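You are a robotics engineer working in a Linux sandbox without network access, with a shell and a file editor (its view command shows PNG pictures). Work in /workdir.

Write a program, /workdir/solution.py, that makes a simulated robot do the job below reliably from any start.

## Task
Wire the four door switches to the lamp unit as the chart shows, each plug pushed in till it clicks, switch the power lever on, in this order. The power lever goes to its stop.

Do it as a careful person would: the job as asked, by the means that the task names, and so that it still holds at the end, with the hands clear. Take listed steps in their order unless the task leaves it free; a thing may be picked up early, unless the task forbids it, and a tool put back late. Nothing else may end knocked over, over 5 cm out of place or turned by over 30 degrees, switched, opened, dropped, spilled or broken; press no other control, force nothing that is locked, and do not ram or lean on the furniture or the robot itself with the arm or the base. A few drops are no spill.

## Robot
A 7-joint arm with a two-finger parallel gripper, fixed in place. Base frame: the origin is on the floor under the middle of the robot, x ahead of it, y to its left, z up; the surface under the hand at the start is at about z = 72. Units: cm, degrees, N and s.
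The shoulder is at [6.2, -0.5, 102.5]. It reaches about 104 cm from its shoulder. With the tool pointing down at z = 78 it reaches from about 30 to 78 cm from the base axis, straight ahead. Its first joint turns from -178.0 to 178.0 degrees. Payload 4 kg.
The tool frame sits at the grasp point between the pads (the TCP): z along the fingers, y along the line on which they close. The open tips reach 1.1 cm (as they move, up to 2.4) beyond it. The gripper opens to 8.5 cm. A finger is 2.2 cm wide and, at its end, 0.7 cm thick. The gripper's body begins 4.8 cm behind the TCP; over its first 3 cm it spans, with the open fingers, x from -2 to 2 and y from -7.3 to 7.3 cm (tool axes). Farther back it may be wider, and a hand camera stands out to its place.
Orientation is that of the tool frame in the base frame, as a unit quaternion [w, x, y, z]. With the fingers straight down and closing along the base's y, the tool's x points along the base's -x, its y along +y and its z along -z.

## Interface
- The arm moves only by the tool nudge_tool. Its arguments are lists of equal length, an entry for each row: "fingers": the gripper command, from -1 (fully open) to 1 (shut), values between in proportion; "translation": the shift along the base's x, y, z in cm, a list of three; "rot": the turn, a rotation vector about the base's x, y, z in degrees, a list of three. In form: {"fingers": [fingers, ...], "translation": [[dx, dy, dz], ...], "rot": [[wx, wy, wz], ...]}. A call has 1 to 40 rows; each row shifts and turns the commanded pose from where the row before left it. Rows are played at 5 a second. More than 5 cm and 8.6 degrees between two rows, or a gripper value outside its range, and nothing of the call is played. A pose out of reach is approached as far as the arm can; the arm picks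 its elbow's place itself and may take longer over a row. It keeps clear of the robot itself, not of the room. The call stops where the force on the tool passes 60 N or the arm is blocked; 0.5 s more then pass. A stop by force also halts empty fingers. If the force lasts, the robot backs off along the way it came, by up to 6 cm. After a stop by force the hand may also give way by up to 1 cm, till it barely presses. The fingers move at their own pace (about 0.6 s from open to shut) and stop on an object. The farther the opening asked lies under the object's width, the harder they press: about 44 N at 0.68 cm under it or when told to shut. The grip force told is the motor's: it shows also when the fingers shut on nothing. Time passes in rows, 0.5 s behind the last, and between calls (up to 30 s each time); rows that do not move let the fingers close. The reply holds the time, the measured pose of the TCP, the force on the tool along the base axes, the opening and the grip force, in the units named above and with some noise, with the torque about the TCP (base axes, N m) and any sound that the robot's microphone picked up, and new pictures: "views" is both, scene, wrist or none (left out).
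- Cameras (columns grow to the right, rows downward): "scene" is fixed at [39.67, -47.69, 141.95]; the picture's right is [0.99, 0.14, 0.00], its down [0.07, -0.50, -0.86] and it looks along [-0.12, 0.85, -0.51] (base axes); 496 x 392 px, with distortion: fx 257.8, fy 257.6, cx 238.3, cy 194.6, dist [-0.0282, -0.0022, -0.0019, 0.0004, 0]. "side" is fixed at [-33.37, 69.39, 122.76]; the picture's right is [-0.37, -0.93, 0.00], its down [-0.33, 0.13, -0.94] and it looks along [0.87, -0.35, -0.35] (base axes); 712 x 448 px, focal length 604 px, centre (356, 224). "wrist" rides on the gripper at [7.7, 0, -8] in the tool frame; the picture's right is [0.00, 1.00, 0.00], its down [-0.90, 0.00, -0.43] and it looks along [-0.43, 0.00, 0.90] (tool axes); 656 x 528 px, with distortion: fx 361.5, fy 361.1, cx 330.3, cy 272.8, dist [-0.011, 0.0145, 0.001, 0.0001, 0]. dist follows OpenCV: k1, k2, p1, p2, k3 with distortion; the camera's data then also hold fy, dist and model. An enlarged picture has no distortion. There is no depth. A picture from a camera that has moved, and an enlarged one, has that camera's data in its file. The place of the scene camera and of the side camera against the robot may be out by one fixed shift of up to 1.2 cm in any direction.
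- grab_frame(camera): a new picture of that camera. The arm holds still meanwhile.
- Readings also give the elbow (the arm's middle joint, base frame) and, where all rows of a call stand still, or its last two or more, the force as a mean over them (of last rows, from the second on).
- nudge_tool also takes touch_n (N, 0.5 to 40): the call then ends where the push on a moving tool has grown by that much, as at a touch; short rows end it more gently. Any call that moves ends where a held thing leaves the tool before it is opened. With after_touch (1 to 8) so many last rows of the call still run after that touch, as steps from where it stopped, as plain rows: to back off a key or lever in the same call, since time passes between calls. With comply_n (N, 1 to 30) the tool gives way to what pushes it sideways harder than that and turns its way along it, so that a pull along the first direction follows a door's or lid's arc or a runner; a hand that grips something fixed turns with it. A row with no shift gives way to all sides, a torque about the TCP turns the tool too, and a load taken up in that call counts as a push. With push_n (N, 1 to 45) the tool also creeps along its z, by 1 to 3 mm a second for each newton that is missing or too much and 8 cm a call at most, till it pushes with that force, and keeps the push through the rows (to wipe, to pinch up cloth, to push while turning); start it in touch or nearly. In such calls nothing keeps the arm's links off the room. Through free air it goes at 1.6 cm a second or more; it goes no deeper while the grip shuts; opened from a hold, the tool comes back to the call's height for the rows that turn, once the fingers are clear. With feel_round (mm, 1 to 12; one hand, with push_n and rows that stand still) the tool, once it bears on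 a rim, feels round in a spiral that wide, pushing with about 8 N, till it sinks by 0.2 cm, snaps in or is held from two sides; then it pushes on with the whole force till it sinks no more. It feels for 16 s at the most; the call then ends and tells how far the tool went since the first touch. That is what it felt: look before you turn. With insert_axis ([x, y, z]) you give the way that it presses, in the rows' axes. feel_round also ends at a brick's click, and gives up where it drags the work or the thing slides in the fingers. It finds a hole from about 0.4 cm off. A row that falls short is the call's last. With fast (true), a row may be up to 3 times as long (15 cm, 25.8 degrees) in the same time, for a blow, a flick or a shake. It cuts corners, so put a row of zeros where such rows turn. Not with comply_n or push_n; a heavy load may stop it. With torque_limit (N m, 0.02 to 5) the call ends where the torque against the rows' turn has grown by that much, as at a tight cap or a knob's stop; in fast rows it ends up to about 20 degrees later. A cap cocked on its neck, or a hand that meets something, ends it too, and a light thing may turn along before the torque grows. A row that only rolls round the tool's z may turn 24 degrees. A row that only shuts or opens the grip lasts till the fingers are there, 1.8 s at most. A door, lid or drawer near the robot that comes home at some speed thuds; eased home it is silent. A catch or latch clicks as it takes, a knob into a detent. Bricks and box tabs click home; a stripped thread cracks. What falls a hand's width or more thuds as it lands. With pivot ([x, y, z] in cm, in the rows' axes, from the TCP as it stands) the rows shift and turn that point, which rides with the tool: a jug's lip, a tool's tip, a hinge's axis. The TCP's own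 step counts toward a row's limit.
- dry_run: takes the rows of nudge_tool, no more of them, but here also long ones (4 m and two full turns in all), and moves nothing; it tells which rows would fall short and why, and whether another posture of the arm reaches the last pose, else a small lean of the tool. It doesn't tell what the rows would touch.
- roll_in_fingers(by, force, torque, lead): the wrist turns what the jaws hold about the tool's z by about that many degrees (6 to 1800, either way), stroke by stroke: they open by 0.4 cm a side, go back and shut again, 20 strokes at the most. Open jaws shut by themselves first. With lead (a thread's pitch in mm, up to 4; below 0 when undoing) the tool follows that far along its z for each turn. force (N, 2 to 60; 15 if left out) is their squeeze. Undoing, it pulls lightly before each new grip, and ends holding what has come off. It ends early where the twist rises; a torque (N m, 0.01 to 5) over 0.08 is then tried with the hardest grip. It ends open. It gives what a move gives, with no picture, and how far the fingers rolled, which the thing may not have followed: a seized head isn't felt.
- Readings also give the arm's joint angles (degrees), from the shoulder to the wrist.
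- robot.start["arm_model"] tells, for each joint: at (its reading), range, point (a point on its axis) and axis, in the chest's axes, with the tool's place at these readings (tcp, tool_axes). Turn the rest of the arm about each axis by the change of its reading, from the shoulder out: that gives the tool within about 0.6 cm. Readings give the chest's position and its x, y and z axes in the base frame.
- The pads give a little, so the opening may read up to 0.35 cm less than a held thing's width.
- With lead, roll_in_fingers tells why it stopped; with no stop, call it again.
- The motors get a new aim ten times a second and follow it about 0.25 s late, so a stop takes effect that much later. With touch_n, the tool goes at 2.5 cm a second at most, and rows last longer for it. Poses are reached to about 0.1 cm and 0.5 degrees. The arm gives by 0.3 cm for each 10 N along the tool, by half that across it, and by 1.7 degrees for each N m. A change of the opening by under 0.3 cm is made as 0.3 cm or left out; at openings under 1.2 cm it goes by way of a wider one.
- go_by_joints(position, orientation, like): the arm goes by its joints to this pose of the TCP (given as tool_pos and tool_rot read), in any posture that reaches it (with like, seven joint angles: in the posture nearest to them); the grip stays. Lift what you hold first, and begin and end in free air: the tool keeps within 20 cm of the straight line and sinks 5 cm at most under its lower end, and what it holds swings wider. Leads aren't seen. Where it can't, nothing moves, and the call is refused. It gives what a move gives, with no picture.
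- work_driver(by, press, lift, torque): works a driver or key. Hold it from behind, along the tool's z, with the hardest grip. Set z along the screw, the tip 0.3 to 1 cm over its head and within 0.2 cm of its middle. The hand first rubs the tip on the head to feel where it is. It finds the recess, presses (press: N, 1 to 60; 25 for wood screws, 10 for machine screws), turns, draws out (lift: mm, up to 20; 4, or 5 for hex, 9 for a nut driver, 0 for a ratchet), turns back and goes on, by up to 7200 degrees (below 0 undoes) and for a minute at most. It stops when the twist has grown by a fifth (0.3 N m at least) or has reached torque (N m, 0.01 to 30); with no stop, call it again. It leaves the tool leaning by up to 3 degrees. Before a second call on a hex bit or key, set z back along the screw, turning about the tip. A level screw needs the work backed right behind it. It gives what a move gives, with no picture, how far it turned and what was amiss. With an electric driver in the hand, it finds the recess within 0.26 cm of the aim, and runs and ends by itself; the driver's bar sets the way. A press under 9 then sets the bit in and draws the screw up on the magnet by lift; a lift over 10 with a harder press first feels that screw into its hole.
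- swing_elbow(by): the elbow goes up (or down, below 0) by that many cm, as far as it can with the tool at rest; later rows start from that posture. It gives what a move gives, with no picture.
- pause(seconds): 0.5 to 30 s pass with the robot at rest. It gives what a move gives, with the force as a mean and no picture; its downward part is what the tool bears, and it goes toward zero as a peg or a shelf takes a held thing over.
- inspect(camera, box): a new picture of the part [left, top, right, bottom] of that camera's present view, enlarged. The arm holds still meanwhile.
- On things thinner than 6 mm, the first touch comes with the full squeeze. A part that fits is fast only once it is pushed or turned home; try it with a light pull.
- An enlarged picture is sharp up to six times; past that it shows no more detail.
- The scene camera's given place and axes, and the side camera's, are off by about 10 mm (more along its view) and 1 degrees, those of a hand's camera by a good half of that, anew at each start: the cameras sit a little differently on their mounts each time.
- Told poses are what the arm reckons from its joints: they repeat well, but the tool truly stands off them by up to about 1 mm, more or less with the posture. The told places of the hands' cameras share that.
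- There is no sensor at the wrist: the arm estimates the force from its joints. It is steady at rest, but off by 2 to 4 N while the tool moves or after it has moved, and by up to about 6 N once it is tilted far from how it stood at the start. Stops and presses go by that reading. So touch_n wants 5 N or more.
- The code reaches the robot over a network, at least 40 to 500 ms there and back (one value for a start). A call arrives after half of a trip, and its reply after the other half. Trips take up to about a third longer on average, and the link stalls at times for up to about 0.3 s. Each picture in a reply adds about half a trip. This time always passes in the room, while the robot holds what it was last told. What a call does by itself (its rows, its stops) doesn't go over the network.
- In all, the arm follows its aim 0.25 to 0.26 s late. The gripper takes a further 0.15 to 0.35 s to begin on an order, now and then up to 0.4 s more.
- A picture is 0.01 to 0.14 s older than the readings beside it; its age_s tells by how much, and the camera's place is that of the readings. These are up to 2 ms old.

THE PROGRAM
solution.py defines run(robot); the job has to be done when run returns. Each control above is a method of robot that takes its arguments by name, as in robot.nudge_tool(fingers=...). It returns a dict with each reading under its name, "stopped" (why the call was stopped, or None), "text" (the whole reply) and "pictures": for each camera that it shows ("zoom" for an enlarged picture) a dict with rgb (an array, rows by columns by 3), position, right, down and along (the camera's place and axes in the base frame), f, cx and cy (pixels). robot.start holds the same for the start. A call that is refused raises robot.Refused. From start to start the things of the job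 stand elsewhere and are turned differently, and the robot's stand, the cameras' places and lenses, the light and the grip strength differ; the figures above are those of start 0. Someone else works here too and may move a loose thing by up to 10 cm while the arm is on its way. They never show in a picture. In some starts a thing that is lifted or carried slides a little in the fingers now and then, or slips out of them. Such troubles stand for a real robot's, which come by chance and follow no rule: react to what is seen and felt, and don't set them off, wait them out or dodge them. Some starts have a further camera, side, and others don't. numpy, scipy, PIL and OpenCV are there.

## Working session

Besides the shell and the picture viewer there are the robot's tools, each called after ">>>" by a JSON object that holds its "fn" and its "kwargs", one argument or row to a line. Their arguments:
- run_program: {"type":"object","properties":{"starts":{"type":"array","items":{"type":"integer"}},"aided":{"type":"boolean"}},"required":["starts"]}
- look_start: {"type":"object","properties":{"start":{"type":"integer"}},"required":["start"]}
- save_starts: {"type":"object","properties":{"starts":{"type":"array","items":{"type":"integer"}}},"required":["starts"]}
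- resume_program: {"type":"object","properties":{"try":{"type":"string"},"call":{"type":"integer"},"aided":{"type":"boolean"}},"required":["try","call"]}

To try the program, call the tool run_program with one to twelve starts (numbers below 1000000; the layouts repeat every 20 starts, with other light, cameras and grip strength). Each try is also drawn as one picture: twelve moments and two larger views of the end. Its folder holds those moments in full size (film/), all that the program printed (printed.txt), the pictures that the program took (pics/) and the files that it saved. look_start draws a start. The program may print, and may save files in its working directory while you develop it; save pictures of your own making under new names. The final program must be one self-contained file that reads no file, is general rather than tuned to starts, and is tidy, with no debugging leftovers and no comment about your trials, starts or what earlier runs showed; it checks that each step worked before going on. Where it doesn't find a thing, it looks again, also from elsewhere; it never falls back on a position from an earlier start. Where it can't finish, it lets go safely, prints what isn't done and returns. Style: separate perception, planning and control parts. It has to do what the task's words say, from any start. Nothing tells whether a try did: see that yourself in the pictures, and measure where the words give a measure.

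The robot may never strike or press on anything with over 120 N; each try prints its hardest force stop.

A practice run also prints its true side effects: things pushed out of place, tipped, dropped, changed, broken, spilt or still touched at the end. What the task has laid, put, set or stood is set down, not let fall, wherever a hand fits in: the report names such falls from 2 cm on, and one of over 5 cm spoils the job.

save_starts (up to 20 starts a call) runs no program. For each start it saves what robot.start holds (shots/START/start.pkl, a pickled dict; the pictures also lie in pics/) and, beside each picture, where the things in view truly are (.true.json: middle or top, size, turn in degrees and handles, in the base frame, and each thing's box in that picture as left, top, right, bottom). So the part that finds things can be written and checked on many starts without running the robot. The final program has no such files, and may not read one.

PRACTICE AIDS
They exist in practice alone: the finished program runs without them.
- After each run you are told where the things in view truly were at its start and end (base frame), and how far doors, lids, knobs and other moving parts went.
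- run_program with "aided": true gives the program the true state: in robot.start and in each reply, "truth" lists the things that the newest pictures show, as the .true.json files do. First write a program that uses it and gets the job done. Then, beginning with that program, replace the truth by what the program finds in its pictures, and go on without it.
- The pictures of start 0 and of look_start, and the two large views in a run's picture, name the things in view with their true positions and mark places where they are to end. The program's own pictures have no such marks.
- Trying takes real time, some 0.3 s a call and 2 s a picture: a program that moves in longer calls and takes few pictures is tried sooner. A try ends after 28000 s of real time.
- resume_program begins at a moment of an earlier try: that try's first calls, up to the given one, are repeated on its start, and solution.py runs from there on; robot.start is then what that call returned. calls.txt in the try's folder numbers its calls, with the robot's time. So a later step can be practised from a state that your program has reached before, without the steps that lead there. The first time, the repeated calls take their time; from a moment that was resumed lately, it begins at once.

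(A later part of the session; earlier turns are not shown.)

```bash
cd /workdir; ls; ls dev; wc -l src/*.py; ls runs 2>/dev/null | tail -5
```

```text
dev
pics
runs
shots
solution.py
src
start0
a.png
aimerr.py
at.py
b.png
build.sh
calib.py
debug.py
detect.py
e1.py
e2.py
e3.py
e4.py
e5.py
ed.py
exp.py
g1.py
g2.py
geo.py
head.py
held.pkl
held.py
kin.py
last.sh
lay.py
lib.py
m0.png
m1.png
m2.png
m3.png
m4.png
mont.py
ov.py
pics.py
push.py
pushes.py
replay.py
seat.py
show.py
side.py
sl.sh
slides.py
snaps.py
src_24of24
src_before_regrip
src_lowcarry
src_turnover
sts.pkl
summ.py
t1.py
t10.py
t11.py
t2.py
t3.py
t4.py
t5.py
t6.py
t7.py
t8.py
t9.py
tilt.py
truth.py
var.json
x0.npy
   202 src/p0_common.py
   144 src/p1_view.py
   227 src/p2_station.py
   339 src/p3_leads.py
   529 src/p4_plan.py
   174 src/p5_arm.py
   457 src/p6_job.py
  2072 total
042_start143
042_start146
042_start148
042_start152
042_start159
```

```bash
cd /workdir; cat dev/build.sh; cat src/p0_common.py src/p1_view.py
```

```text
#!/bin/bash
cd /workdir; cat src/p*.py > solution.py; [ "$1" = final ] || cat dev/debug.py >> solution.py; [ -f "dev/$1.py" ] && cat dev/$1.py >> solution.py; python3 -c "import ast;ast.parse(open('solution.py').read())"; wc -l solution.py
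"""Wire four door switches to a lamp unit as the chart shows, then switch the power on.

Lengths are in cm, angles in degrees, forces in N. The work is done in the bench frame: its
origin is on the table under the middle of the lamp unit's front, x to the right, y away from
the robot, z up. A yaw is counted from +y, anticlockwise.
"""
from dataclasses import dataclass, field, replace
from functools import cached_property
from itertools import combinations, product

import cv2
import numpy as np
from scipy.ndimage import map_coordinates
from scipy.optimize import least_squares, linear_sum_assignment
from scipy.spatial.transform import Rotation as Rot

# ======================================================================================
# The parts' sizes, and geometry
# ======================================================================================

COLOURS = ("white", "red", "yellow", "green")
TABLE_Z = 72.0                              # rough height of the table in the base frame

BOX_SIZE = (16.8, 8.0, 7.2)                 # both boxes: width, depth, height
SOCKET_X = np.array([-6.0, -2.0, 2.0, 6.0])
SOCKET_Z = 4.2
LAMP_ROW = (6.5, 7.6)                       # y and z of the four lamps on the lamp unit
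SWITCH_ROW = (4.2, 8.0)                     # y and z of the four switches on the door box
LEVER_PIVOT = np.array([0.0, 2.33, 7.4])
LAMP_GREY = np.array([0.94, 1.0, 1.03])     # the lamp unit's colour in plain light
FITTINGS_TOP = 10.3                         # top of the lever and of the plungers

BODY = (1.6, 2.6, 1.3)                      # a plug's body: width, length, height
NOSE = (1.0, 1.2, 0.67)
BOOT_LENGTH = 0.85
NOSE_TIP = BODY[1] / 2 + NOSE[1]            # from the middle of the body
BOOT_END = BODY[1] / 2 + BOOT_LENGTH
CORD_LENGTH = 36.0                          # between the boots
CORD_RADIUS = 0.22
TAUT = 38.5                                 # between the middles of a lead's plugs when one draws the other
TRAIL = 8.6                                 # how far behind a level plug the other one hangs

CAMERA_PLACE = np.array([7.7, 0.0, -8.05])  # in the tool frame
CAMERA_AXIS = np.array([-0.429, 0.0, 0.9033])
SHOULDER = np.array([6.0, 0.0, 102.5])      # in the base frame
TOOL_LENGTH = 31.0                          # from the wrist's centre to the TCP

UP = np.array([0.0, 0.0, 1.0])
FLAT = np.array([1.0, 1.0, 0.0])
FINGERS_DOWN = Rot.from_euler("ZY", [90, 180], degrees=True)


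class GiveUp(Exception):
    """The job cannot go on."""


def vec(x, y, z=0.0):
    return np.array([x, y, z], float)


def norm(v):
    return np.linalg.norm(v, axis=-1)


def wrap(angle):
    return (angle + 180.0) % 360.0 - 180.0


def ahead(yaw):
    a = np.radians(yaw)
    return np.stack([-np.sin(a), np.cos(a), 0.0 * a], -1)


def yaw_of(direction):
    direction = np.asarray(direction)
    return np.degrees(np.arctan2(-direction[..., 0], direction[..., 1]))


def ramp(value, zero, one):
    return np.clip((value - zero) / (one - zero), 0.0, 1.0)


def attitude(yaw=0.0, pitch=0.0, roll=0.0):
    """Turn about z, then lean about the thing's own y (roll) and x (pitch, nose up)."""
    return Rot.from_euler("ZYX", [yaw, roll, pitch], degrees=True)


def corners(low, high):
    return np.array(list(product(*zip(low, high))), float)


@dataclass(frozen=True)
class Frame:
    """An upright frame, given in its parent."""
    origin: np.ndarray
    yaw: float

    @cached_property
    def rot(self):
        return attitude(self.yaw)

    def outer(self, points):
        return np.asarray(points) @ self.rot.as_matrix().T + self.origin

    def inner(self, points):
        return (np.asarray(points) - self.origin) @ self.rot.as_matrix()


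@dataclass(frozen=True)
class Pose:
    """A pose of the tool. With all angles zero the fingers point down, the camera on the robot's side."""
    pos: np.ndarray
    yaw: float = 0.0
    pitch: float = 0.0
    roll: float = 0.0

    @cached_property
    def rot(self):
        return attitude(self.yaw, self.pitch, self.roll) * FINGERS_DOWN

    def outer(self, points):
        return np.asarray(points) @ self.rot.as_matrix().T + self.pos

    def inner(self, points):
        return (np.asarray(points) - self.pos) @ self.rot.as_matrix()

    def moved(self, shift):
        return replace(self, pos=self.pos + shift)

    def at_height(self, z):
        return replace(self, pos=vec(self.pos[0], self.pos[1], z))


@dataclass(frozen=True)
class Plug:
    """A plug's pose: the middle of its body, and the way its nose points."""
    pos: np.ndarray
    yaw: float = 0.0
    pitch: float = 0.0
    roll: float = 0.0
    match: float = 0.0

    @cached_property
    def axes(self):
        return attitude(self.yaw, self.pitch, self.roll).as_matrix()

    def along(self, distance):
        return self.pos + np.multiply.outer(distance, self.axes[:, 1])


def fingertip_reach(opening):
    """How far the fingertips stand beyond the TCP."""
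    return 2.44 - 1.34 * (max(opening - 0.8, 0.0) / 7.7) ** 2


def finger_outline(opening):
    """One finger and its linkage as rows of (half-width in x, inner y, outer y, z), from the tip back."""
    y, tip = opening / 2, fingertip_reach(opening)
    return np.array([(1.1, y, y + 0.7, tip), (1.1, y, y + 1.4, tip - 1.8), (1.35, y, y + 1.6, tip - 3.7),
                     (1.95, y, y + 3.0, tip - 4.5), (1.95, y, y + 3.3, tip - 5.4),
                     (2.0, 0.0, 6.6 + opening / 12, -6.6), (2.0, 0.0, 6.6 + opening / 12, -7.8)])


@dataclass
class Station:
    """Where the fixed things stand. The boxes' frames are given in the bench frame."""
    frame: Frame
    boxes: dict = field(default_factory=dict)
    edge: float = 0.0                       # y of the table's front edge
    mount: np.ndarray = field(default_factory=lambda: np.zeros(6))   # the hand camera's mounting error
    tint: np.ndarray = field(default_factory=lambda: np.ones(3))     # the colour cast of its pictures

    def socket(self, box, index):
        return self.boxes[box].outer(vec(SOCKET_X[index], 0.0, SOCKET_Z))

    def solids(self):
        """The boxes and their fittings as (low, high) corners."""
        width, depth, height = BOX_SIZE
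        solids = []
        for name, box in self.boxes.items():
            half = 2.2 if name == "lamp" else 7.2
            for low, high in (((-width / 2, 0, 0), (width / 2, depth, height)),
                              ((-half, 1.4, height), (half, 4.4, FITTINGS_TOP))):
                points = box.outer(corners(low, high))
                solids.append((points.min(0), points.max(0)))
        return solids

    def row_span(self):
        """The x of the left and of the right end of the two boxes together."""
        xs = [box.origin[0] for box in self.boxes.values()]
        return min(xs) - BOX_SIZE[0] / 2, max(xs) + BOX_SIZE[0] / 2

    def beyond_row(self, x, allowance):
        """By how much more than the allowance x lies to either side of the boxes, where other work is kept."""
        left, right = self.row_span()
        return np.maximum(np.maximum(left - x, x - right) - allowance, 0.0)

    def in_front(self, point):
        left, right = self.row_span()
        return left < point[0] < right and point[1] < 0


# ======================================================================================
# Perception: pictures
# ======================================================================================

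def colour_maps(rgb):
    """How much each pixel looks like the table, like each lead, orange or black (0 to 1), and how light it is."""
    image = cv2.GaussianBlur(np.minimum(rgb / 255.0, 1.0).astype(np.float32), (0, 0), 0.7)
    hue, sat, val = cv2.split(cv2.cvtColor(image, cv2.COLOR_RGB2HSV))

    def hue_near(middle, half, soft):
        return ramp(np.abs(wrap(hue - middle)), half + soft, half)

    blue = (np.abs(hue - 200) < 16) & (sat > 0.28) & (val > 0.35)
    val = val / (np.median(val[blue]) if blue.mean() > 0.02 else 0.7)
    lit = ramp(val, 0.12, 0.22)
    overexposed_blue = ramp(image[..., 1:].min(-1), 0.85, 0.93) * ramp(sat, 0.13, 0.22)
    return {
        "light": val,
        "table": np.maximum(hue_near(200, 16, 8) * ramp(sat, 0.19, 0.29) * ramp(val, 0.3, 0.45), overexposed_blue),
        "red": hue_near(356, 15, 6) * ramp(sat, 0.25, 0.45) * lit,
        "orange": hue_near(26, 9, 4) * ramp(sat, 0.45, 0.6) * lit,
        "yellow": hue_near(52, 15, 5) * ramp(sat, 0.33, 0.55) * lit,
        "green": hue_near(135, 28, 14) * ramp(sat, 0.25, 0.42) * lit,
        "white": ramp(sat, 0.36, 0.22) * ramp(val, 0.55, 0.8) * (1 - overexposed_blue),
        "black": ramp(val, 0.75, 0.55) * np.maximum(ramp(sat, 0.45, 0.3), ramp(val, 0.3, 0.2)),
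    }


@dataclass(frozen=True)
class Shot:
    """A picture of the hand camera as it came, with the hand's place in the base frame."""
    picture: dict
    tool_pos: np.ndarray
    tool_rot: Rot
    opening: float


class View:
    """A shot with its camera placed in the bench frame."""

    def __init__(self, shot, station):
        self.shot, self.station = shot, station
        picture = shot.picture
        self.rgb = picture["rgb"]
        self.size = np.array(self.rgb.shape[1::-1])
        told = Rot.from_matrix(np.array([picture["right"], picture["down"], picture["along"]], float).T)
        self.pos = station.frame.inner(np.asarray(picture["position"]) + told.apply(station.mount[:3]))
        self.axes = (station.frame.rot.inv() * told * Rot.from_rotvec(station.mount[3:])).as_matrix()
        self.focal = np.array([picture["f"], picture.get("fy", picture["f"])], float)
        self.centre = np.array([picture["cx"], picture["cy"]], float)
        self.dist = np.array(picture.get("dist", np.zeros(5)), float)

    @cached_property
    def maps(self):
        return colour_maps(self.rgb / self.station.tint)

    @cached_property
    def grey(self):
        return cv2.cvtColor(self.rgb, cv2.COLOR_RGB2GRAY).astype(np.float32)

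    def project(self, points):
        local = (np.asarray(points) - self.pos) @ self.axes
        depth = np.maximum(local[..., 2], 0.3)
        x, y = local[..., 0] / depth, local[..., 1] / depth
        k1, k2, p1, p2, _ = self.dist
        near = x * x + y * y < 2.5
        r2 = (x * x + y * y) * near
        gain = 1 + r2 * (k1 + r2 * k2)
        bent = np.stack([x * gain + near * (2 * p1 * x * y + p2 * (r2 + 2 * x * x)),
                         y * gain + near * (2 * p2 * x * y + p1 * (r2 + 2 * y * y))], -1)
        return bent * self.focal + self.centre

    def scale(self, point):
        """Pixels to a cm at that point."""
        return self.focal[0] / max((point - self.pos) @ self.axes[:, 2], 0.3)

    def sample(self, image, points):
        """The image's values at a grid of points in space; zero outside of the picture."""
        pixels = self.project(points).astype(np.float32)
        return cv2.remap(image, pixels[..., 0], pixels[..., 1], cv2.INTER_LINEAR)

    def paint(self, mask, points):
        hull = cv2.convexHull(np.clip(self.project(points), -2e4, 2e4).round().astype(np.int32))
        cv2.fillConvexPoly(mask, hull, 1)

    @cached_property
    def fingers(self):
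        """Mask of the pixels that the hand itself covers."""
        mask = np.zeros(self.rgb.shape[:2], np.uint8)
        outline = finger_outline(self.shot.opening)
        for side, pair in product((-1, 1), zip(outline[:-1], outline[1:])):
            local = np.concatenate([corners((-x, side * inner, z), (x, side * outer, z))
                                    for x, inner, outer, z in pair])
            self.paint(mask, self.station.frame.inner(self.shot.tool_pos + self.shot.tool_rot.apply(local)))
        return mask

    @cached_property
    def clear(self):
        """1 where neither the hand nor a box is in the picture, else 0."""
        mask = cv2.dilate(self.fingers, np.ones((21, 21), np.uint8))
        for low, high in self.station.solids():
            self.paint(mask, corners(low, high))
        return (1 - mask).astype(np.float32)


class Sheet:
    """A grid of points on a plane, to lay pictures out on."""

    def __init__(self, origin, across, upward, span_u, span_v, step):
        self.step = step
        self.low = np.array([span_u[0], span_v[0]], float)
        u, v = np.meshgrid(np.arange(*span_u, step), np.arange(*span_v, step))
        self.points = origin + u[..., None] * across + v[..., None] * upward

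    @classmethod
    def level(cls, span_x, span_y, z, step):
        return cls(vec(0, 0, z), vec(1, 0), vec(0, 1), span_x, span_y, step)

    @classmethod
    def front(cls, box, span_x, span_z, step):
        return cls(box.origin, box.rot.apply([1, 0, 0]), UP, span_x, span_z, step)

    def place(self, cells):
        """The plane's own coordinates of (column, row) pairs."""
        return self.low + np.asarray(cells) * self.step

    def read(self, image, places, outside=0.0):
        cells = (np.asarray(places)[..., :2] - self.low) / self.step
        return map_coordinates(image, [cells[..., 1], cells[..., 0]], order=1, cval=outside)

    def disc(self, diameter):
        size = int(diameter / self.step) // 2 * 2 + 1
        return cv2.getStructuringElement(cv2.MORPH_ELLIPSE, (size, size))

    def distances(self, mask):
        """From each cell to the nearest one of the mask."""
        return np.minimum(cv2.distanceTransform((~mask).astype(np.uint8), cv2.DIST_L2, 5), 999) * self.step

    def blobs(self, mask, smallest, largest):
        _, _, stats, middles = cv2.connectedComponentsWithStats(mask.astype(np.uint8))
        areas = stats[1:, cv2.CC_STAT_AREA] * self.step ** 2
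        return self.place(middles[1:][(areas >= smallest) & (areas <= largest)])
```

```bash
cd /workdir; cat src/p2_station.py src/p3_leads.py
```

```text
# ======================================================================================
# Perception: the bench, the boxes and the chart
# ======================================================================================

def find_bench(shots):
    """A frame on the table's front edge, straight in front of the robot; None if no edge shows."""
    base = Station(Frame(vec(0, 0, TABLE_Z), 0.0))
    sheet = Sheet.level((-110, 110), (-110, 110), 0.0, 0.5)
    for shot in shots:
        view = View(shot, base)
        blue = (view.sample(view.maps["table"], sheet.points) > 0.5).astype(np.uint8)
        blue = cv2.morphologyEx(blue, cv2.MORPH_OPEN, sheet.disc(2.5))
        seen = cv2.erode((view.sample(view.grey, sheet.points) > 0).astype(np.uint8), sheet.disc(3.0))
        border = cv2.morphologyEx(blue, cv2.MORPH_GRADIENT, sheet.disc(1.0)) & blue & seen
        points = sheet.points[border > 0]
        if len(points) < 200:
            continue
        yaws = np.arange(-180.0, 180.0, 0.5)
        depths = points @ ahead(yaws).T
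        edges = np.percentile(depths, 0.5, axis=0)
        on_edge = (depths < edges + 0.8).sum(0) * (edges > 10)
        best = on_edge.argmax()
        if on_edge[best] > 30:
            return Frame(ahead(yaws[best]) * edges[best] + TABLE_Z * UP, yaws[best])
    return None


def row_of_four(places):
    """The middle and the yaw of four places that stand in a row as the sockets do, or None."""
    best, found = 0.9, None
    for first, last in combinations(sorted(places, key=lambda p: p[0]), 2):
        length = norm(last - first)
        if abs(length - np.ptp(SOCKET_X)) > 1.2 or abs(last[1] - first[1]) > 0.5 * length:
            continue
        wanted = np.linspace(first, last, 4)
        miss = norm(wanted[:, None] - places[None]).min(1).max()
        if miss < best:
            across = last - first
            best, found = miss, (wanted.mean(0), np.degrees(np.arctan2(across[1], across[0])))
    return found


def find_boxes(view):
    """Rough frames of the boxes in view: the lamp unit by its lamps, the door box by its switches."""
    boxes = {}
    for name, mark, (y, z), width, area in (("lamp", "orange", LAMP_ROW, 0.3, (0.25, 2.5)),
                                            ("door", "black", SWITCH_ROW, 1.3, (6.0, 18.0))):
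        sheet = Sheet.level((-60, 60), (-10, 60), z, 0.12)
        mask = (view.sample(view.maps[mark] * view.clear, sheet.points) > 0.5).astype(np.uint8)
        if name == "door":
            mask = cv2.morphologyEx(mask, cv2.MORPH_CLOSE, sheet.disc(0.4))
        row = row_of_four(sheet.blobs(cv2.morphologyEx(mask, cv2.MORPH_OPEN, sheet.disc(width)), *area))
        if row is not None:
            boxes[name] = Frame(vec(*row[0]) - y * ahead(row[1]), row[1])
    return boxes


def hole_contrast(sheet, light):
    """How much darker than its frame a socket's hole would be at each cell."""
    def mean(width, height):
        return cv2.blur(light, (int(width / sheet.step) | 1, int(height / sheet.step) | 1))

    return (mean(2.1, 1.9) * 3.99 - mean(1.4, 1.2) * 1.68) / 2.31 - mean(0.9, 0.7)


def hole_middle(sheet, light, rough):
    """The middle of the dark hole near that place on the sheet, or None."""
    for _ in range(3):
        offset = np.abs(sheet.place(np.stack(np.indices(light.shape)[::-1], -1)) - rough)
        core = (offset < (0.35, 0.28)).all(-1)
        window = (offset < (0.8, 0.68)).all(-1)
        rim = (offset < (1.0, 0.9)).all(-1) & ~window
        if not core.any() or light[rim].min() <= 0:
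            return None
        dark, bright = np.median(light[core]), np.median(light[rim])
        if bright < 1.2 * dark:
            return None
        weight = ramp(light, 0.35 * dark + 0.65 * bright, 0.65 * dark + 0.35 * bright) * window
        rows, columns = np.indices(light.shape)
        rough = sheet.place([np.average(columns, weights=weight), np.average(rows, weights=weight)])
    return rough if 0.6 < weight.sum() * sheet.step ** 2 < 1.6 else None


def find_sockets(view, box, slack):
    """Where the box's sockets show, on the front that its frame gives: {index: point}."""
    sheet = Sheet.front(box, (-9 - slack, 9 + slack), (SOCKET_Z - 2 - slack, SOCKET_Z + 2 + slack), 0.05)
    light = view.sample(view.grey * (1 - view.fingers), sheet.points)
    seen = cv2.erode((light > 0).astype(np.uint8), sheet.disc(2.4))
    contrast = hole_contrast(sheet, np.log(light + 10)) * seen
    eased = cv2.dilate(contrast, sheet.disc(0.5))
    shifts, warps = np.arange(-slack, slack, 0.1), np.linspace(-0.09, 0.09, 9) * slack
    x, z, stretch, slope = (grid.reshape(-1, 1) for grid in np.meshgrid(shifts, shifts, warps, warps))
    places = np.stack([x + SOCKET_X * (1 + stretch), SOCKET_Z + z + SOCKET_X * slope], -1)
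    best = places[(sheet.read(eased, places) + 0.1 * sheet.read(contrast, places)).sum(1).argmax()]
    holes = {index: hole_middle(sheet, light, place) for index, place in enumerate(best)}
    return {index: box.outer(vec(hole[0], 0, hole[1])) for index, hole in holes.items() if hole is not None}


def centred_on_lamp(station):
    """The same station with the bench frame moved to the lamp unit."""
    lamp = station.boxes["lamp"]
    boxes = {name: Frame(lamp.inner(box.origin), box.yaw - lamp.yaw) for name, box in station.boxes.items()}
    frame = Frame(station.frame.outer(lamp.origin), station.frame.yaw + lamp.yaw)
    return replace(station, frame=frame, boxes=boxes, edge=lamp.inner(vec(0, station.edge))[1])


def adjust(station, sightings):
    """Fit the boxes' frames, the table's height and the camera's mount to sightings of the sockets."""
    def varied(change):
        boxes = {name: Frame(box.origin + vec(x, y, change[6]), box.yaw + yaw)
                 for (name, box), (x, y, yaw) in zip(station.boxes.items(), change[7:].reshape(-1, 3))}
        return replace(station, boxes=boxes, mount=station.mount + change[:6])

    def misses(change):
        trial, rows = varied(change), []
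        for shot, name, pixels in sightings:
            view = View(shot, trial)
            points = {index: trial.socket(name, index) for index in pixels}
            rows += [(view.project(points[i]) - pixels[i]) / view.scale(points[i]) for i in pixels]
        return np.concatenate(rows)

    def with_priors(change):
        mount = (station.mount + change[:6]) / [0.6, 0.6, 0.6, 0.012, 0.012, 0.012]
        return np.concatenate([misses(change), 0.02 * mount, 0.02 * change[6:7], 0.001 * change[7:]])

    change = np.zeros(7 + 3 * len(station.boxes))
    for softness in (0.5, 0.15):
        change = least_squares(with_priors, change, loss="cauchy", f_scale=softness, x_scale="jac").x
    return centred_on_lamp(varied(change)), np.percentile(np.abs(misses(change)), 80)


def calibrate(station, shots):
    """Refine the station from shots of the sockets, two frontal ones first; also tells the misfit in cm."""
    for batch, slack in ((shots[:2], 2.4), (shots[:2], 1.0), (shots, 1.0), (shots, 0.3)):
        sightings = []
        for view, name in product([View(shot, station) for shot in batch], station.boxes):
            holes = find_sockets(view, station.boxes[name], slack)
            if len(holes) >= (2 if slack < 1.5 else 3):
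                sightings.append((view.shot, name, {index: view.project(point) for index, point in holes.items()}))
        if not sightings:
            return station, np.inf
        station, misfit = adjust(station, sightings)
    enough = all(sum(name == box for _, name, _ in sightings) >= 3 for box in station.boxes)
    return station, misfit if enough else np.inf


def colour_cast(view):
    """The pictures' tint, as it shows on the lamp unit's grey top."""
    top = Sheet.level((-7.5, 7.5), (0.3, 5.0), BOX_SIZE[2], 0.1)
    tint = np.median(view.sample(view.rgb, top.points), (0, 1)) / LAMP_GREY
    return np.clip(tint / max(tint[1], 1.0), 0.75, 1.3)


def glyph(ink):
    """The writing in a patch (positive where inked), cut out and brought to a standard size."""
    ink = ramp(ink, *np.percentile(ink, (30, 97)) + (0, 1e-3)).astype(np.float32)
    _, labels, stats, _ = cv2.connectedComponentsWithStats((ink > 0.5).astype(np.uint8))
    tall = np.flatnonzero(stats[1:, cv2.CC_STAT_HEIGHT] > 0.3 * ink.shape[0]) + 1
    if not len(tall):
        return np.zeros(32 * 32)
    rows, columns = np.nonzero(np.isin(labels, tall))
    cut = cv2.resize(ink[rows.min():rows.max() + 1, columns.min():columns.max() + 1], (32, 32))
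    cut = cv2.GaussianBlur(cut, (0, 0), 1.0).ravel()
    cut -= cut.mean()
    return cut / (norm(cut) + 1e-6)


def socket_labels(view, name):
    """The writing over each of a box's sockets."""
    labels = []
    for x in SOCKET_X:
        sheet = Sheet.front(view.station.boxes[name], (x - 1.6, x + 1.6), (5.35, 7.05), 0.04)
        light = view.sample(view.grey, sheet.points)[::-1]
        labels.append(glyph(light if name == "lamp" else -light))
    return np.array(labels)


def chart_bar(mask, sheet):
    """The left and the right end of the longest level bar in a mask, or None."""
    mask = cv2.morphologyEx((mask > 0.5).astype(np.uint8), cv2.MORPH_OPEN, sheet.disc(0.6))
    count, labels = cv2.connectedComponents(mask)
    longest, ends = 10.0, None
    for label in range(1, count):
        places = sheet.place(np.argwhere(labels == label)[:, ::-1])
        if np.ptp(places[:, 0]) > longest:
            slope, height = np.polyfit(places[:, 0], places[:, 1], 1)
            if abs(slope) < 0.5 and np.std(places[:, 1] - slope * places[:, 0]) < 0.8:
                xs = np.array([places[:, 0].min(), places[:, 0].max()])
                longest, ends = np.ptp(xs), np.stack([xs, height + slope * xs], -1)
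    return ends


def chart_rows(light, sheet, bars, colours, labels):
    """Read the cells at both ends of the bars, given the rows' colours from the top down."""
    on_chart = [(end, row) for row, colour in enumerate(colours) if colour in bars for end in (0, 1)]
    on_sheet = np.concatenate([bars[colour] for colour in colours if colour in bars])
    to_sheet, _ = cv2.findHomography(np.float32(on_chart), np.float32(on_sheet))
    if to_sheet is None:
        return 0.0, None
    wiring, worst = {colour: {} for colour in colours}, 1.0
    for name, middle in (("door", -0.172), ("lamp", 1.172)):
        written = []
        for row in range(4):
            cell = np.stack(np.meshgrid(middle + np.linspace(-0.14, 0.14, 80), row + np.linspace(-0.34, 0.34, 44)), -1)
            written.append(glyph(-sheet.read(light, cv2.perspectiveTransform(cell, to_sheet))))
        likeness = np.array(written) @ labels[name].T
        _, sockets = linear_sum_assignment(-likeness)
        worst = min(worst, likeness[range(4), sockets].min())
        for colour, index in zip(colours, sockets):
            wiring[colour][name] = int(index)
    return worst, wiring


def read_chart(view, labels):
    """The wiring as {colour: {box: socket index}}, or None if the chart does not read clearly."""
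    sheet = Sheet(vec(0, 27, 0), vec(1, 0), vec(0, 0.45, 0.89), (-55, 32), (0, 40), 0.08)
    bars = {colour: chart_bar(view.sample(view.maps[colour], sheet.points), sheet)
            for colour in COLOURS if colour != "white"}
    if any(bar is None for bar in bars.values()):
        return None
    order = sorted(bars, key=lambda colour: -bars[colour][:, 1].mean())
    light = view.sample(view.grey, sheet.points)
    readings = [chart_rows(light, sheet, bars, order[:row] + ["white"] + order[row:], labels) for row in range(4)]
    likeness, wiring = max(readings, key=lambda reading: reading[0])
    return wiring if likeness > 0.6 else None


# ======================================================================================
# Perception: plugs, cords and clutter
# ======================================================================================

def plug_parts():
    """The convex parts of a plug in its own frame, as they show: body, nose, boot and a stub of cord."""
    def ring(radius, y):
        return radius * ahead(np.arange(0, 360, 30))[:, [0, 2, 1]] + vec(0, y)

    def rounded(middle, size, radius):
        bulges = corners((0, 0, 0), (1, 1, 1))[1:]
        octant = np.array(size) / 2 - radius + radius * bulges / norm(bulges)[:, None]
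        return (corners((-1, -1, -1), (1, 1, 1))[:, None] * octant).reshape(-1, 3) + vec(0, middle)

    return [rounded(0.0, BODY - vec(0.07, 0), 0.13),
            rounded(NOSE_TIP - NOSE[1] / 2 - 0.07, NOSE, 0.04),
            np.concatenate([ring(0.41, -BODY[1] / 2), ring(0.28, -BOOT_END)]),
            np.concatenate([ring(CORD_RADIUS, -BOOT_END), ring(CORD_RADIUS, -BOOT_END - 0.7)])]


PLUG_PARTS = plug_parts()
PLUG_POINTS = np.concatenate(PLUG_PARTS)
PART_ENDS = np.cumsum([len(points) for points in PLUG_PARTS])[:-1]


class Patch:
    """The part of a view around one plug, against which poses of the plug are tried."""

    def __init__(self, view, colour, middle, per_cm, visible=None):
        self.view, self.per_cm = view, per_cm
        self.zoom = per_cm / view.scale(middle)
        self.side = int(9 * per_cm)
        self.corner = view.project(middle) - self.side / 2 / self.zoom
        shift = np.float32([[self.zoom, 0, -self.zoom * self.corner[0]], [0, self.zoom, -self.zoom * self.corner[1]]])
        layers = view.clear if visible is None else visible, view.maps[colour], view.maps["black"], view.maps["table"]
        self.visible, self.tinted, self.black, self.table = (
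            cv2.warpAffine(layer, shift, (self.side, self.side)) for layer in layers)
        self.gains = [(2 * share - 1) * self.visible for share in (self.tinted, self.black)]

    def drawn(self, plug):
        """A label picture of the plug: 1 body, 2 nose, 3 boot, 4 cord."""
        pixels = (self.view.project(PLUG_POINTS @ plug.axes.T + plug.pos) - self.corner) * self.zoom
        parts = np.split(np.clip(pixels * 16, -1e5, 1e5).round().astype(np.int32), PART_ENDS)
        labels = np.zeros((self.side, self.side), np.uint8)
        nose_nearest = (self.view.pos - plug.pos) @ plug.axes[:, 1] > BODY[1] / 2
        boot_nearest = (self.view.pos - plug.pos) @ plug.axes[:, 1] < -BODY[1] / 2
        for part in (3, 2, 0, 1) if nose_nearest else (1, 0, 2, 3) if boot_nearest else (3, 2, 1, 0):
            cv2.fillConvexPoly(labels, cv2.convexHull(parts[part]), part + 1, cv2.LINE_8, 4)
        return labels

    def score(self, plug):
        labels = self.drawn(plug)
        black = (labels == 2) | (labels == 3)
        return (self.gains[0][(labels > 0) & ~black].sum() + 1.5 * self.gains[1][black].sum()) / self.per_cm ** 2

    def likeness(self, plug):
        """From 0 to 1: how well the body, the black ends and the surroundings agree with this pose."""
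        labels = self.drawn(plug)
        around = cv2.dilate((labels > 0).astype(np.uint8), np.ones((int(1.6 * self.per_cm),) * 2, np.uint8))

        def share(image, mask):
            return (image * self.visible)[mask].sum() / max(mask.sum(), 1)

        ends = share(self.black, (labels == 2) | (labels == 3))
        ground = share(self.table, (around > 0) & (labels == 0))
        return share(self.tinted, labels == 1) * ramp(ends, -0.1, 0.6) * ramp(ground, 0.0, 0.3)


def climb(score, start, steps, rounds):
    """Pattern search for the highest score, halving the steps that many times."""
    best, steps = np.array(start, float), np.array(steps, float)
    top = score(best)
    moves = [np.diag(steps)[i] for i in np.flatnonzero(steps)]
    moves += [a + sign * b for a, b in combinations(moves, 2) for sign in (1, -1)] if len(moves) <= 3 else []
    for shrink in 0.5 ** np.arange(rounds):
        for _ in range(12):
            before = top
            for move, sign in product(moves, (shrink, -shrink)):
                value = score(best + sign * move)
                if value > top:
                    best, top = best + sign * move, value
            if top == before:
                break
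    return best, top


def fit_lying(patch, guess, rounds):
    """The best pose near the guess for a plug that lies on the table, and its score."""
    def plug(values):
        return replace(guess, pos=vec(values[0], values[1], guess.pos[2]), yaw=wrap(values[2]))

    values, top = climb(lambda v: patch.score(plug(v)), [*guess.pos[:2], guess.yaw], [0.3, 0.3, 8], rounds)
    return plug(values), top


def lying(place, yaw, pitch=0.0):
    """A plug on the table. With a pitch below zero its cord holds its tail up, and it leans on its nose."""
    height = -(PLUG_POINTS @ attitude(0.0, pitch).as_matrix()[2]).min()
    return Plug(vec(place[0], place[1], height), yaw, pitch)


def trailing_cord(view, colour, plug):
    """From 0 to 1: how plainly a cord of that colour runs on from the plug's boot."""
    rays = np.arange(0.3, 2.4, 0.2)[:, None] * ahead(plug.yaw + np.arange(145, 216, 5))[:, None]
    return view.sample(view.maps[colour], plug.along(-BOOT_END) + rays - 0.15 * UP).mean(1).max()


def distinct(plugs):
    kept = []
    for plug in sorted(plugs, key=lambda p: -p.match):
        if all(norm(plug.pos - other.pos) > 1.3 for other in kept):
            kept.append(plug)
    return kept


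def find_plugs(view, colour, sheet, free):
    """The plugs of that colour that lie on the sheet's free cells, best match first."""
    tinted = view.sample(view.maps[colour] * view.clear, sheet.points + 0.9 * UP) * free
    tinted *= sheet.points[..., 1] > view.station.edge - 0.5
    solid = cv2.morphologyEx((tinted > 0.5).astype(np.uint8), cv2.MORPH_CLOSE, sheet.disc(0.5))
    depth = cv2.distanceTransform(solid, cv2.DIST_L2, 5) * sheet.step
    wide = cv2.dilate((depth > 2.2).astype(np.uint8), sheet.disc(7.0))
    filled = cv2.GaussianBlur(solid.astype(np.float32), (0, 0), 0.6 / sheet.step) * (depth > 0.55) * (wide == 0)
    plugs = []
    for _ in range(14):
        if filled.max() < 0.6:
            break
        row, column = np.unravel_index(filled.argmax(), filled.shape)
        cv2.circle(filled, (int(column), int(row)), int(1.3 / sheet.step), 0, -1)
        seed = sheet.place([column, row])
        patch = Patch(view, colour, lying(seed, 0).pos, 12)
        guesses = sorted((lying(seed, yaw) for yaw in range(0, 360, 20)), key=patch.score)[-3:]
        fits = [fit_lying(patch, guess, 2) for guess in guesses + [lying(seed, guesses[-1].yaw + 180)]]
        plug, _ = max(fits, key=lambda fit: fit[1] + 1.5 * trailing_cord(view, colour, fit[0]))
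        plugs.append(replace(plug, match=patch.likeness(plug)))
    if colour == "white":           # the table's rim and the tape on it are white too
        plugs = [plug for plug in plugs if plug.match > 0.6 and plug.pos[1] > view.station.edge + 0.5]
    return distinct([plug for plug in plugs if plug.match > 0.42])


def refine_plug(view, colour, rough):
    """A plug's exact pose on the table, from a close view."""
    patch = Patch(view, colour, rough.pos, 36)
    fits = [fit_lying(patch, lying(rough.pos, rough.yaw, pitch), 5) for pitch in (0, -12, -22, -32, -42)]
    plug, _ = max(fits, key=lambda fit: fit[1])
    return replace(plug, match=patch.likeness(plug))


def cord_strength(view, colour, sheet):
    """From -1 (surely not) through 0 (unseen) to 1: whether that colour's cord lies on each cell."""
    points = sheet.points + 1.5 * CORD_RADIUS * UP
    tinted = view.sample(view.maps[colour], points)
    if colour == "white":
        light = view.sample(view.rgb[..., 0].astype(np.float32), points)
        ridge = light - cv2.morphologyEx(light, cv2.MORPH_OPEN, sheet.disc(0.9))
        tinted = tinted * ramp(ridge / (light + 1), 0.1, 0.3)
    return (2 * ramp(tinted, 0.05, 0.5) - 1) * view.sample(view.clear, points)


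def mosaic(views, sheet, layer):
    """One layer over the sheet, each cell taken from the view that shows it best."""
    result, best = np.zeros(sheet.points.shape[:2], np.float32), 0.0
    for view in views:
        quality = view.pos[2] / norm(sheet.points - view.pos) ** 2 * (view.sample(view.clear, sheet.points) > 0.99)
        result, best = np.where(quality > best, layer(view), result), np.maximum(quality, best)
    return result


def trace_cord(strength, sheet, start, yaw, step=0.5):
    """Follow a cord from a point along a yaw by beam search: its points, as far as it shows."""
    strength = cv2.GaussianBlur(cv2.dilate(strength, sheet.disc(0.45)), (0, 0), 0.2 / sheet.step)
    bends = np.linspace(-28, 28, 9)
    paths, yaws, scores = start[None, None] * FLAT, np.array([yaw], float), np.zeros(1)
    best, top = paths[0], 0.0
    for _ in range(int(CORD_LENGTH / step)):
        yaws = (yaws[:, None] + bends).ravel()
        tips = np.repeat(paths[:, -1], len(bends), 0) + step * ahead(yaws)
        gain = sheet.read(strength, tips, -1.0) - 0.1 - np.tile((bends / 25) ** 2, len(paths))
        scores = np.repeat(scores, len(bends)) + gain
        order = np.argsort(-scores)
        _, first = np.unique(np.c_[tips[order, :2] / 0.3, yaws[order] / 10].round(), axis=0, return_index=True)
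        keep = order[np.sort(first)[:300]]
        paths = np.concatenate([paths[keep // len(bends)], tips[keep, None]], 1)
        yaws, scores = yaws[keep], scores[keep]
        if scores[0] > top:
            best, top = paths[0], scores[0]
    return best


def locate_cord(view, colour, place, yaw):
    """The exact place and yaw of the piece of cord near that place, or None."""
    sheet = Sheet.level((place[0] - 4, place[0] + 4), (place[1] - 4, place[1] + 4), 0.0, 0.06)
    strength = cv2.GaussianBlur(cord_strength(view, colour, sheet), (0, 0), 0.15 / sheet.step)
    shifts, turns = (grid.ravel() for grid in np.meshgrid(np.arange(-1.6, 1.61, 0.05), np.arange(-36, 37, 3)))
    middles = place * FLAT + shifts[:, None] * ahead(yaw + 90)
    lines = middles[:, None] + np.linspace(-1.2, 1.2, 13)[:, None] * ahead(yaw + turns)[:, None]
    scores = sheet.read(strength, lines).mean(1)
    best = (scores - 0.1 * np.abs(shifts)).argmax()
    return (middles[best], yaw + turns[best]) if scores[best] > 0.2 else None


def other_leads(view, colour):
    """How much each pixel looks like a piece of a lead of another colour."""
    maps = dict(view.maps, white=view.maps["white"] * ramp(view.maps["light"], 0.95, 1.1))
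    own = cv2.dilate(maps[colour], np.ones((5, 5), np.uint8))
    return np.maximum.reduce([maps[other] for other in COLOURS if other != colour]) * (1 - own) * view.clear


def clutter_seen(view, sheet):
    """Per cell: 1 where something bulky stands, 0 where the table is free, NaN where the view does not tell."""
    known = view.sample(view.clear, sheet.points) > 0.99
    free = np.maximum.reduce([view.maps[name] for name in ("table", "red", "yellow", "green")])
    free = (view.sample(free, sheet.points) > 0.5) & known
    _, labels, stats, _ = cv2.connectedComponentsWithStats(free.astype(np.uint8), connectivity=4)
    free &= stats[labels, cv2.CC_STAT_AREA] * sheet.step ** 2 > 9
    free |= sheet.points[..., 1] < view.station.edge + 0.5
    bulky = cv2.morphologyEx((known & ~free).astype(np.uint8), cv2.MORPH_OPEN, sheet.disc(3.8)) > 0
    doubtful = cv2.morphologyEx((~free).astype(np.uint8), cv2.MORPH_OPEN, sheet.disc(3.8)) > 0
    return np.where(bulky, 1.0, np.where(doubtful | ~known, np.nan, 0.0))


@dataclass
class Scene:
    """What the newest views show of the table."""
    sheet: Sheet
    clutter: np.ndarray
    views: list = field(default_factory=list)
    plugs: dict = field(default_factory=lambda: {colour: [] for colour in COLOURS})
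    seen: np.ndarray = None

    @classmethod
    def empty(cls, station):
        left, right = station.row_span()
        sheet = Sheet.level((left - 26, right + 26), (station.edge - 4, 36), 0.0, 0.15)
        return cls(sheet, np.zeros(sheet.points.shape[:2], np.float32))

    def renewed(self):
        """A scene in which only the standing clutter is remembered."""
        return Scene(self.sheet, self.clutter)

    def add(self, view):
        self.views.append(view)
        found = clutter_seen(view, self.sheet)
        self.seen = found if self.seen is None else np.fmin(self.seen, found)
        self.clutter = np.where(np.isnan(self.seen), self.clutter, self.seen).astype(np.float32)
        free = cv2.dilate(self.clutter, self.sheet.disc(1.0)) < 0.5
        for colour in COLOURS:
            self.plugs[colour] = distinct(self.plugs[colour] + find_plugs(view, colour, self.sheet, free))

    def cord(self, colour):
        return mosaic(self.views, self.sheet, lambda view: cord_strength(view, colour, self.sheet))

    def others(self, plug):
        return [other for plugs in self.plugs.values() for other in plugs if norm(other.pos - plug.pos) > 1.2]


def outlines(view, plug):
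    """For the body, the nose and the boot of a plug seen from behind: pixels on its visible outline, and normals."""
    pixels = np.split(view.project(PLUG_POINTS @ plug.axes.T + plug.pos).astype(np.float32), PART_ENDS)
    hulls = [cv2.convexHull(part)[:, 0] for part in pixels]
    sides = [np.roll(hull, -1, 0) - hull for hull in hulls]
    normals = [side[:, ::-1] * (1, -1) / (norm(side)[:, None] + 1e-6) for side in sides]
    found = []
    for part, cover in ((0, 2), (1, 0), (2, 3)):
        runs = np.r_[0, np.cumsum(norm(sides[part]))]
        steps = np.linspace(0, runs[-1], 80, endpoint=False)
        index = np.searchsorted(runs, steps, "right") - 1
        points = hulls[part][index] + sides[part][index] * ((steps - runs[index]) / np.diff(runs)[index])[:, None]
        free = ((points[:, None] - hulls[cover]) * normals[cover]).sum(-1).max(1) > 2.0
        found.append((points[free], normals[part][index][free]))
    return found


def held_plug(view, colour, expected):
    """The pose of the plug in the upright fingers, fitted to the edges in an enlarged view; None if it is not there."""
    flat_on_pads = view.shot.opening < BODY[0] + 0.015
    sight = (expected.pos - view.pos) / norm(expected.pos - view.pos)
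    sideways = ahead(expected.yaw - 90)
    axes = np.array([np.cross(sideways, sight), sight, sideways])

    def plug(values):
        return Plug(expected.pos + values[:3] @ axes, expected.yaw, *values[3:])

    def scorer(blur):
        image = cv2.GaussianBlur(np.sqrt(view.rgb.astype(np.float32)), (0, 0), blur)

        def score(values):
            total = -0.05 * norm(values[:2]) ** 2 - 2e-5 * norm(values[3:]) ** 2
            total -= 0.02 * flat_on_pads * min(abs(values[4]), 4)
            for (points, normals), weight in zip(outlines(view, plug(values)), (1.0, 0.5, 0.6)):
                if len(points):
                    pairs = np.float32([points - blur * normals, points + blur * normals])
                    inner, outer = cv2.remap(image, pairs, None, cv2.INTER_LINEAR)
                    total += weight * (np.tanh(norm(inner - outer) / 4) - 0.25).sum() / 80
            return total

        return score

    rough, finer, finest = scorer(4.0), scorer(3.0), scorer(1.3)
    along, aside = np.arange(-0.6, 0.61, 0.1), np.arange(-0.3, 0.31, 0.06)
    _, _, aside, _, roll = max(np.array(list(product(along, [0], aside, [0], range(-24, 25, 6)))), key=rough)
    starts = sorted(np.array(list(product(along, (-0.5, 0, 0.5), [aside], range(-24, 25, 6), [roll]))), key=rough)
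    fits = [climb(finer, start, [0.06, 0.3, 0.05, 3, 4], 2)[0] for start in starts[-4:]]
    seen = plug(max((climb(finest, fit, [0.02, 0.12, 0.02, 1.5, 1.5], 3) for fit in fits), key=lambda fit: fit[1])[0])
    top = seen.pos + np.mgrid[-0.5:0.6:0.25, -1:1.1:0.25].T @ seen.axes.T[:2] + BODY[2] / 2 * seen.axes[:, 2]
    return seen if view.sample(view.maps[colour], top).mean() > 0.4 else None


def between_fingers(view, colour, pose, opening):
    """Whether a piece of another lead lies where the fingers will come down and close."""
    x, y = np.meshgrid(np.arange(-1.3, 1.3, 0.1), np.arange(-opening / 2 - 0.6, opening / 2 + 0.6, 0.1))
    points = pose.outer(np.stack([x, y, 0 * x + fingertip_reach(opening)], -1)) * FLAT + 0.3 * UP
    return view.sample(other_leads(view, colour), points).sum() * 0.01 > 0.12


def seated_depth(view, colour, socket, yaw):
    """How far the plug at a socket stands out from being home, and how well it shows there."""
    def plug(values):
        return Plug(socket - (BODY[1] / 2 + values[0]) * ahead(yaw) + values[1] * ahead(yaw - 90), yaw)

    def shares(values):
        labels = patch.drawn(plug(values))
        return [np.average(image[labels == part], weights=patch.visible[labels == part] + 0.05)
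                if (labels == part).any() else 0.0 for image, part in ((patch.tinted, 1), (patch.black, 3))]

    patch = Patch(view, colour, plug([0, 0]).pos, 36, (1 - view.fingers) * (1 - other_leads(view, colour)))
    values, _ = climb(lambda v: sum(shares(v)) - 9 * (v[0] < -0.25 or abs(v[1]) > 0.3), [0.2, 0.0], [0.3, 0.1], 4)
    body, boot = shares(values)
    hole = Sheet(socket, ahead(yaw - 90), UP, (-0.4, 0.45), (-0.3, 0.35), 0.1)
    return values[0], min(body, max(boot, view.sample(view.maps[colour], hole.points).mean()))


def lever_lean(view):
    """How far to the right of its pivot the lever's red handle shows, or None."""
    sheet = Sheet.level((-3.5, 3.5), (LEVER_PIVOT[1] - 2, LEVER_PIVOT[1] + 2), FITTINGS_TOP - 0.6, 0.08)
    red = view.sample(view.maps["red"], sheet.points)
    return np.average(sheet.points[..., 0], weights=red) if red.sum() * sheet.step ** 2 > 0.4 else None
```

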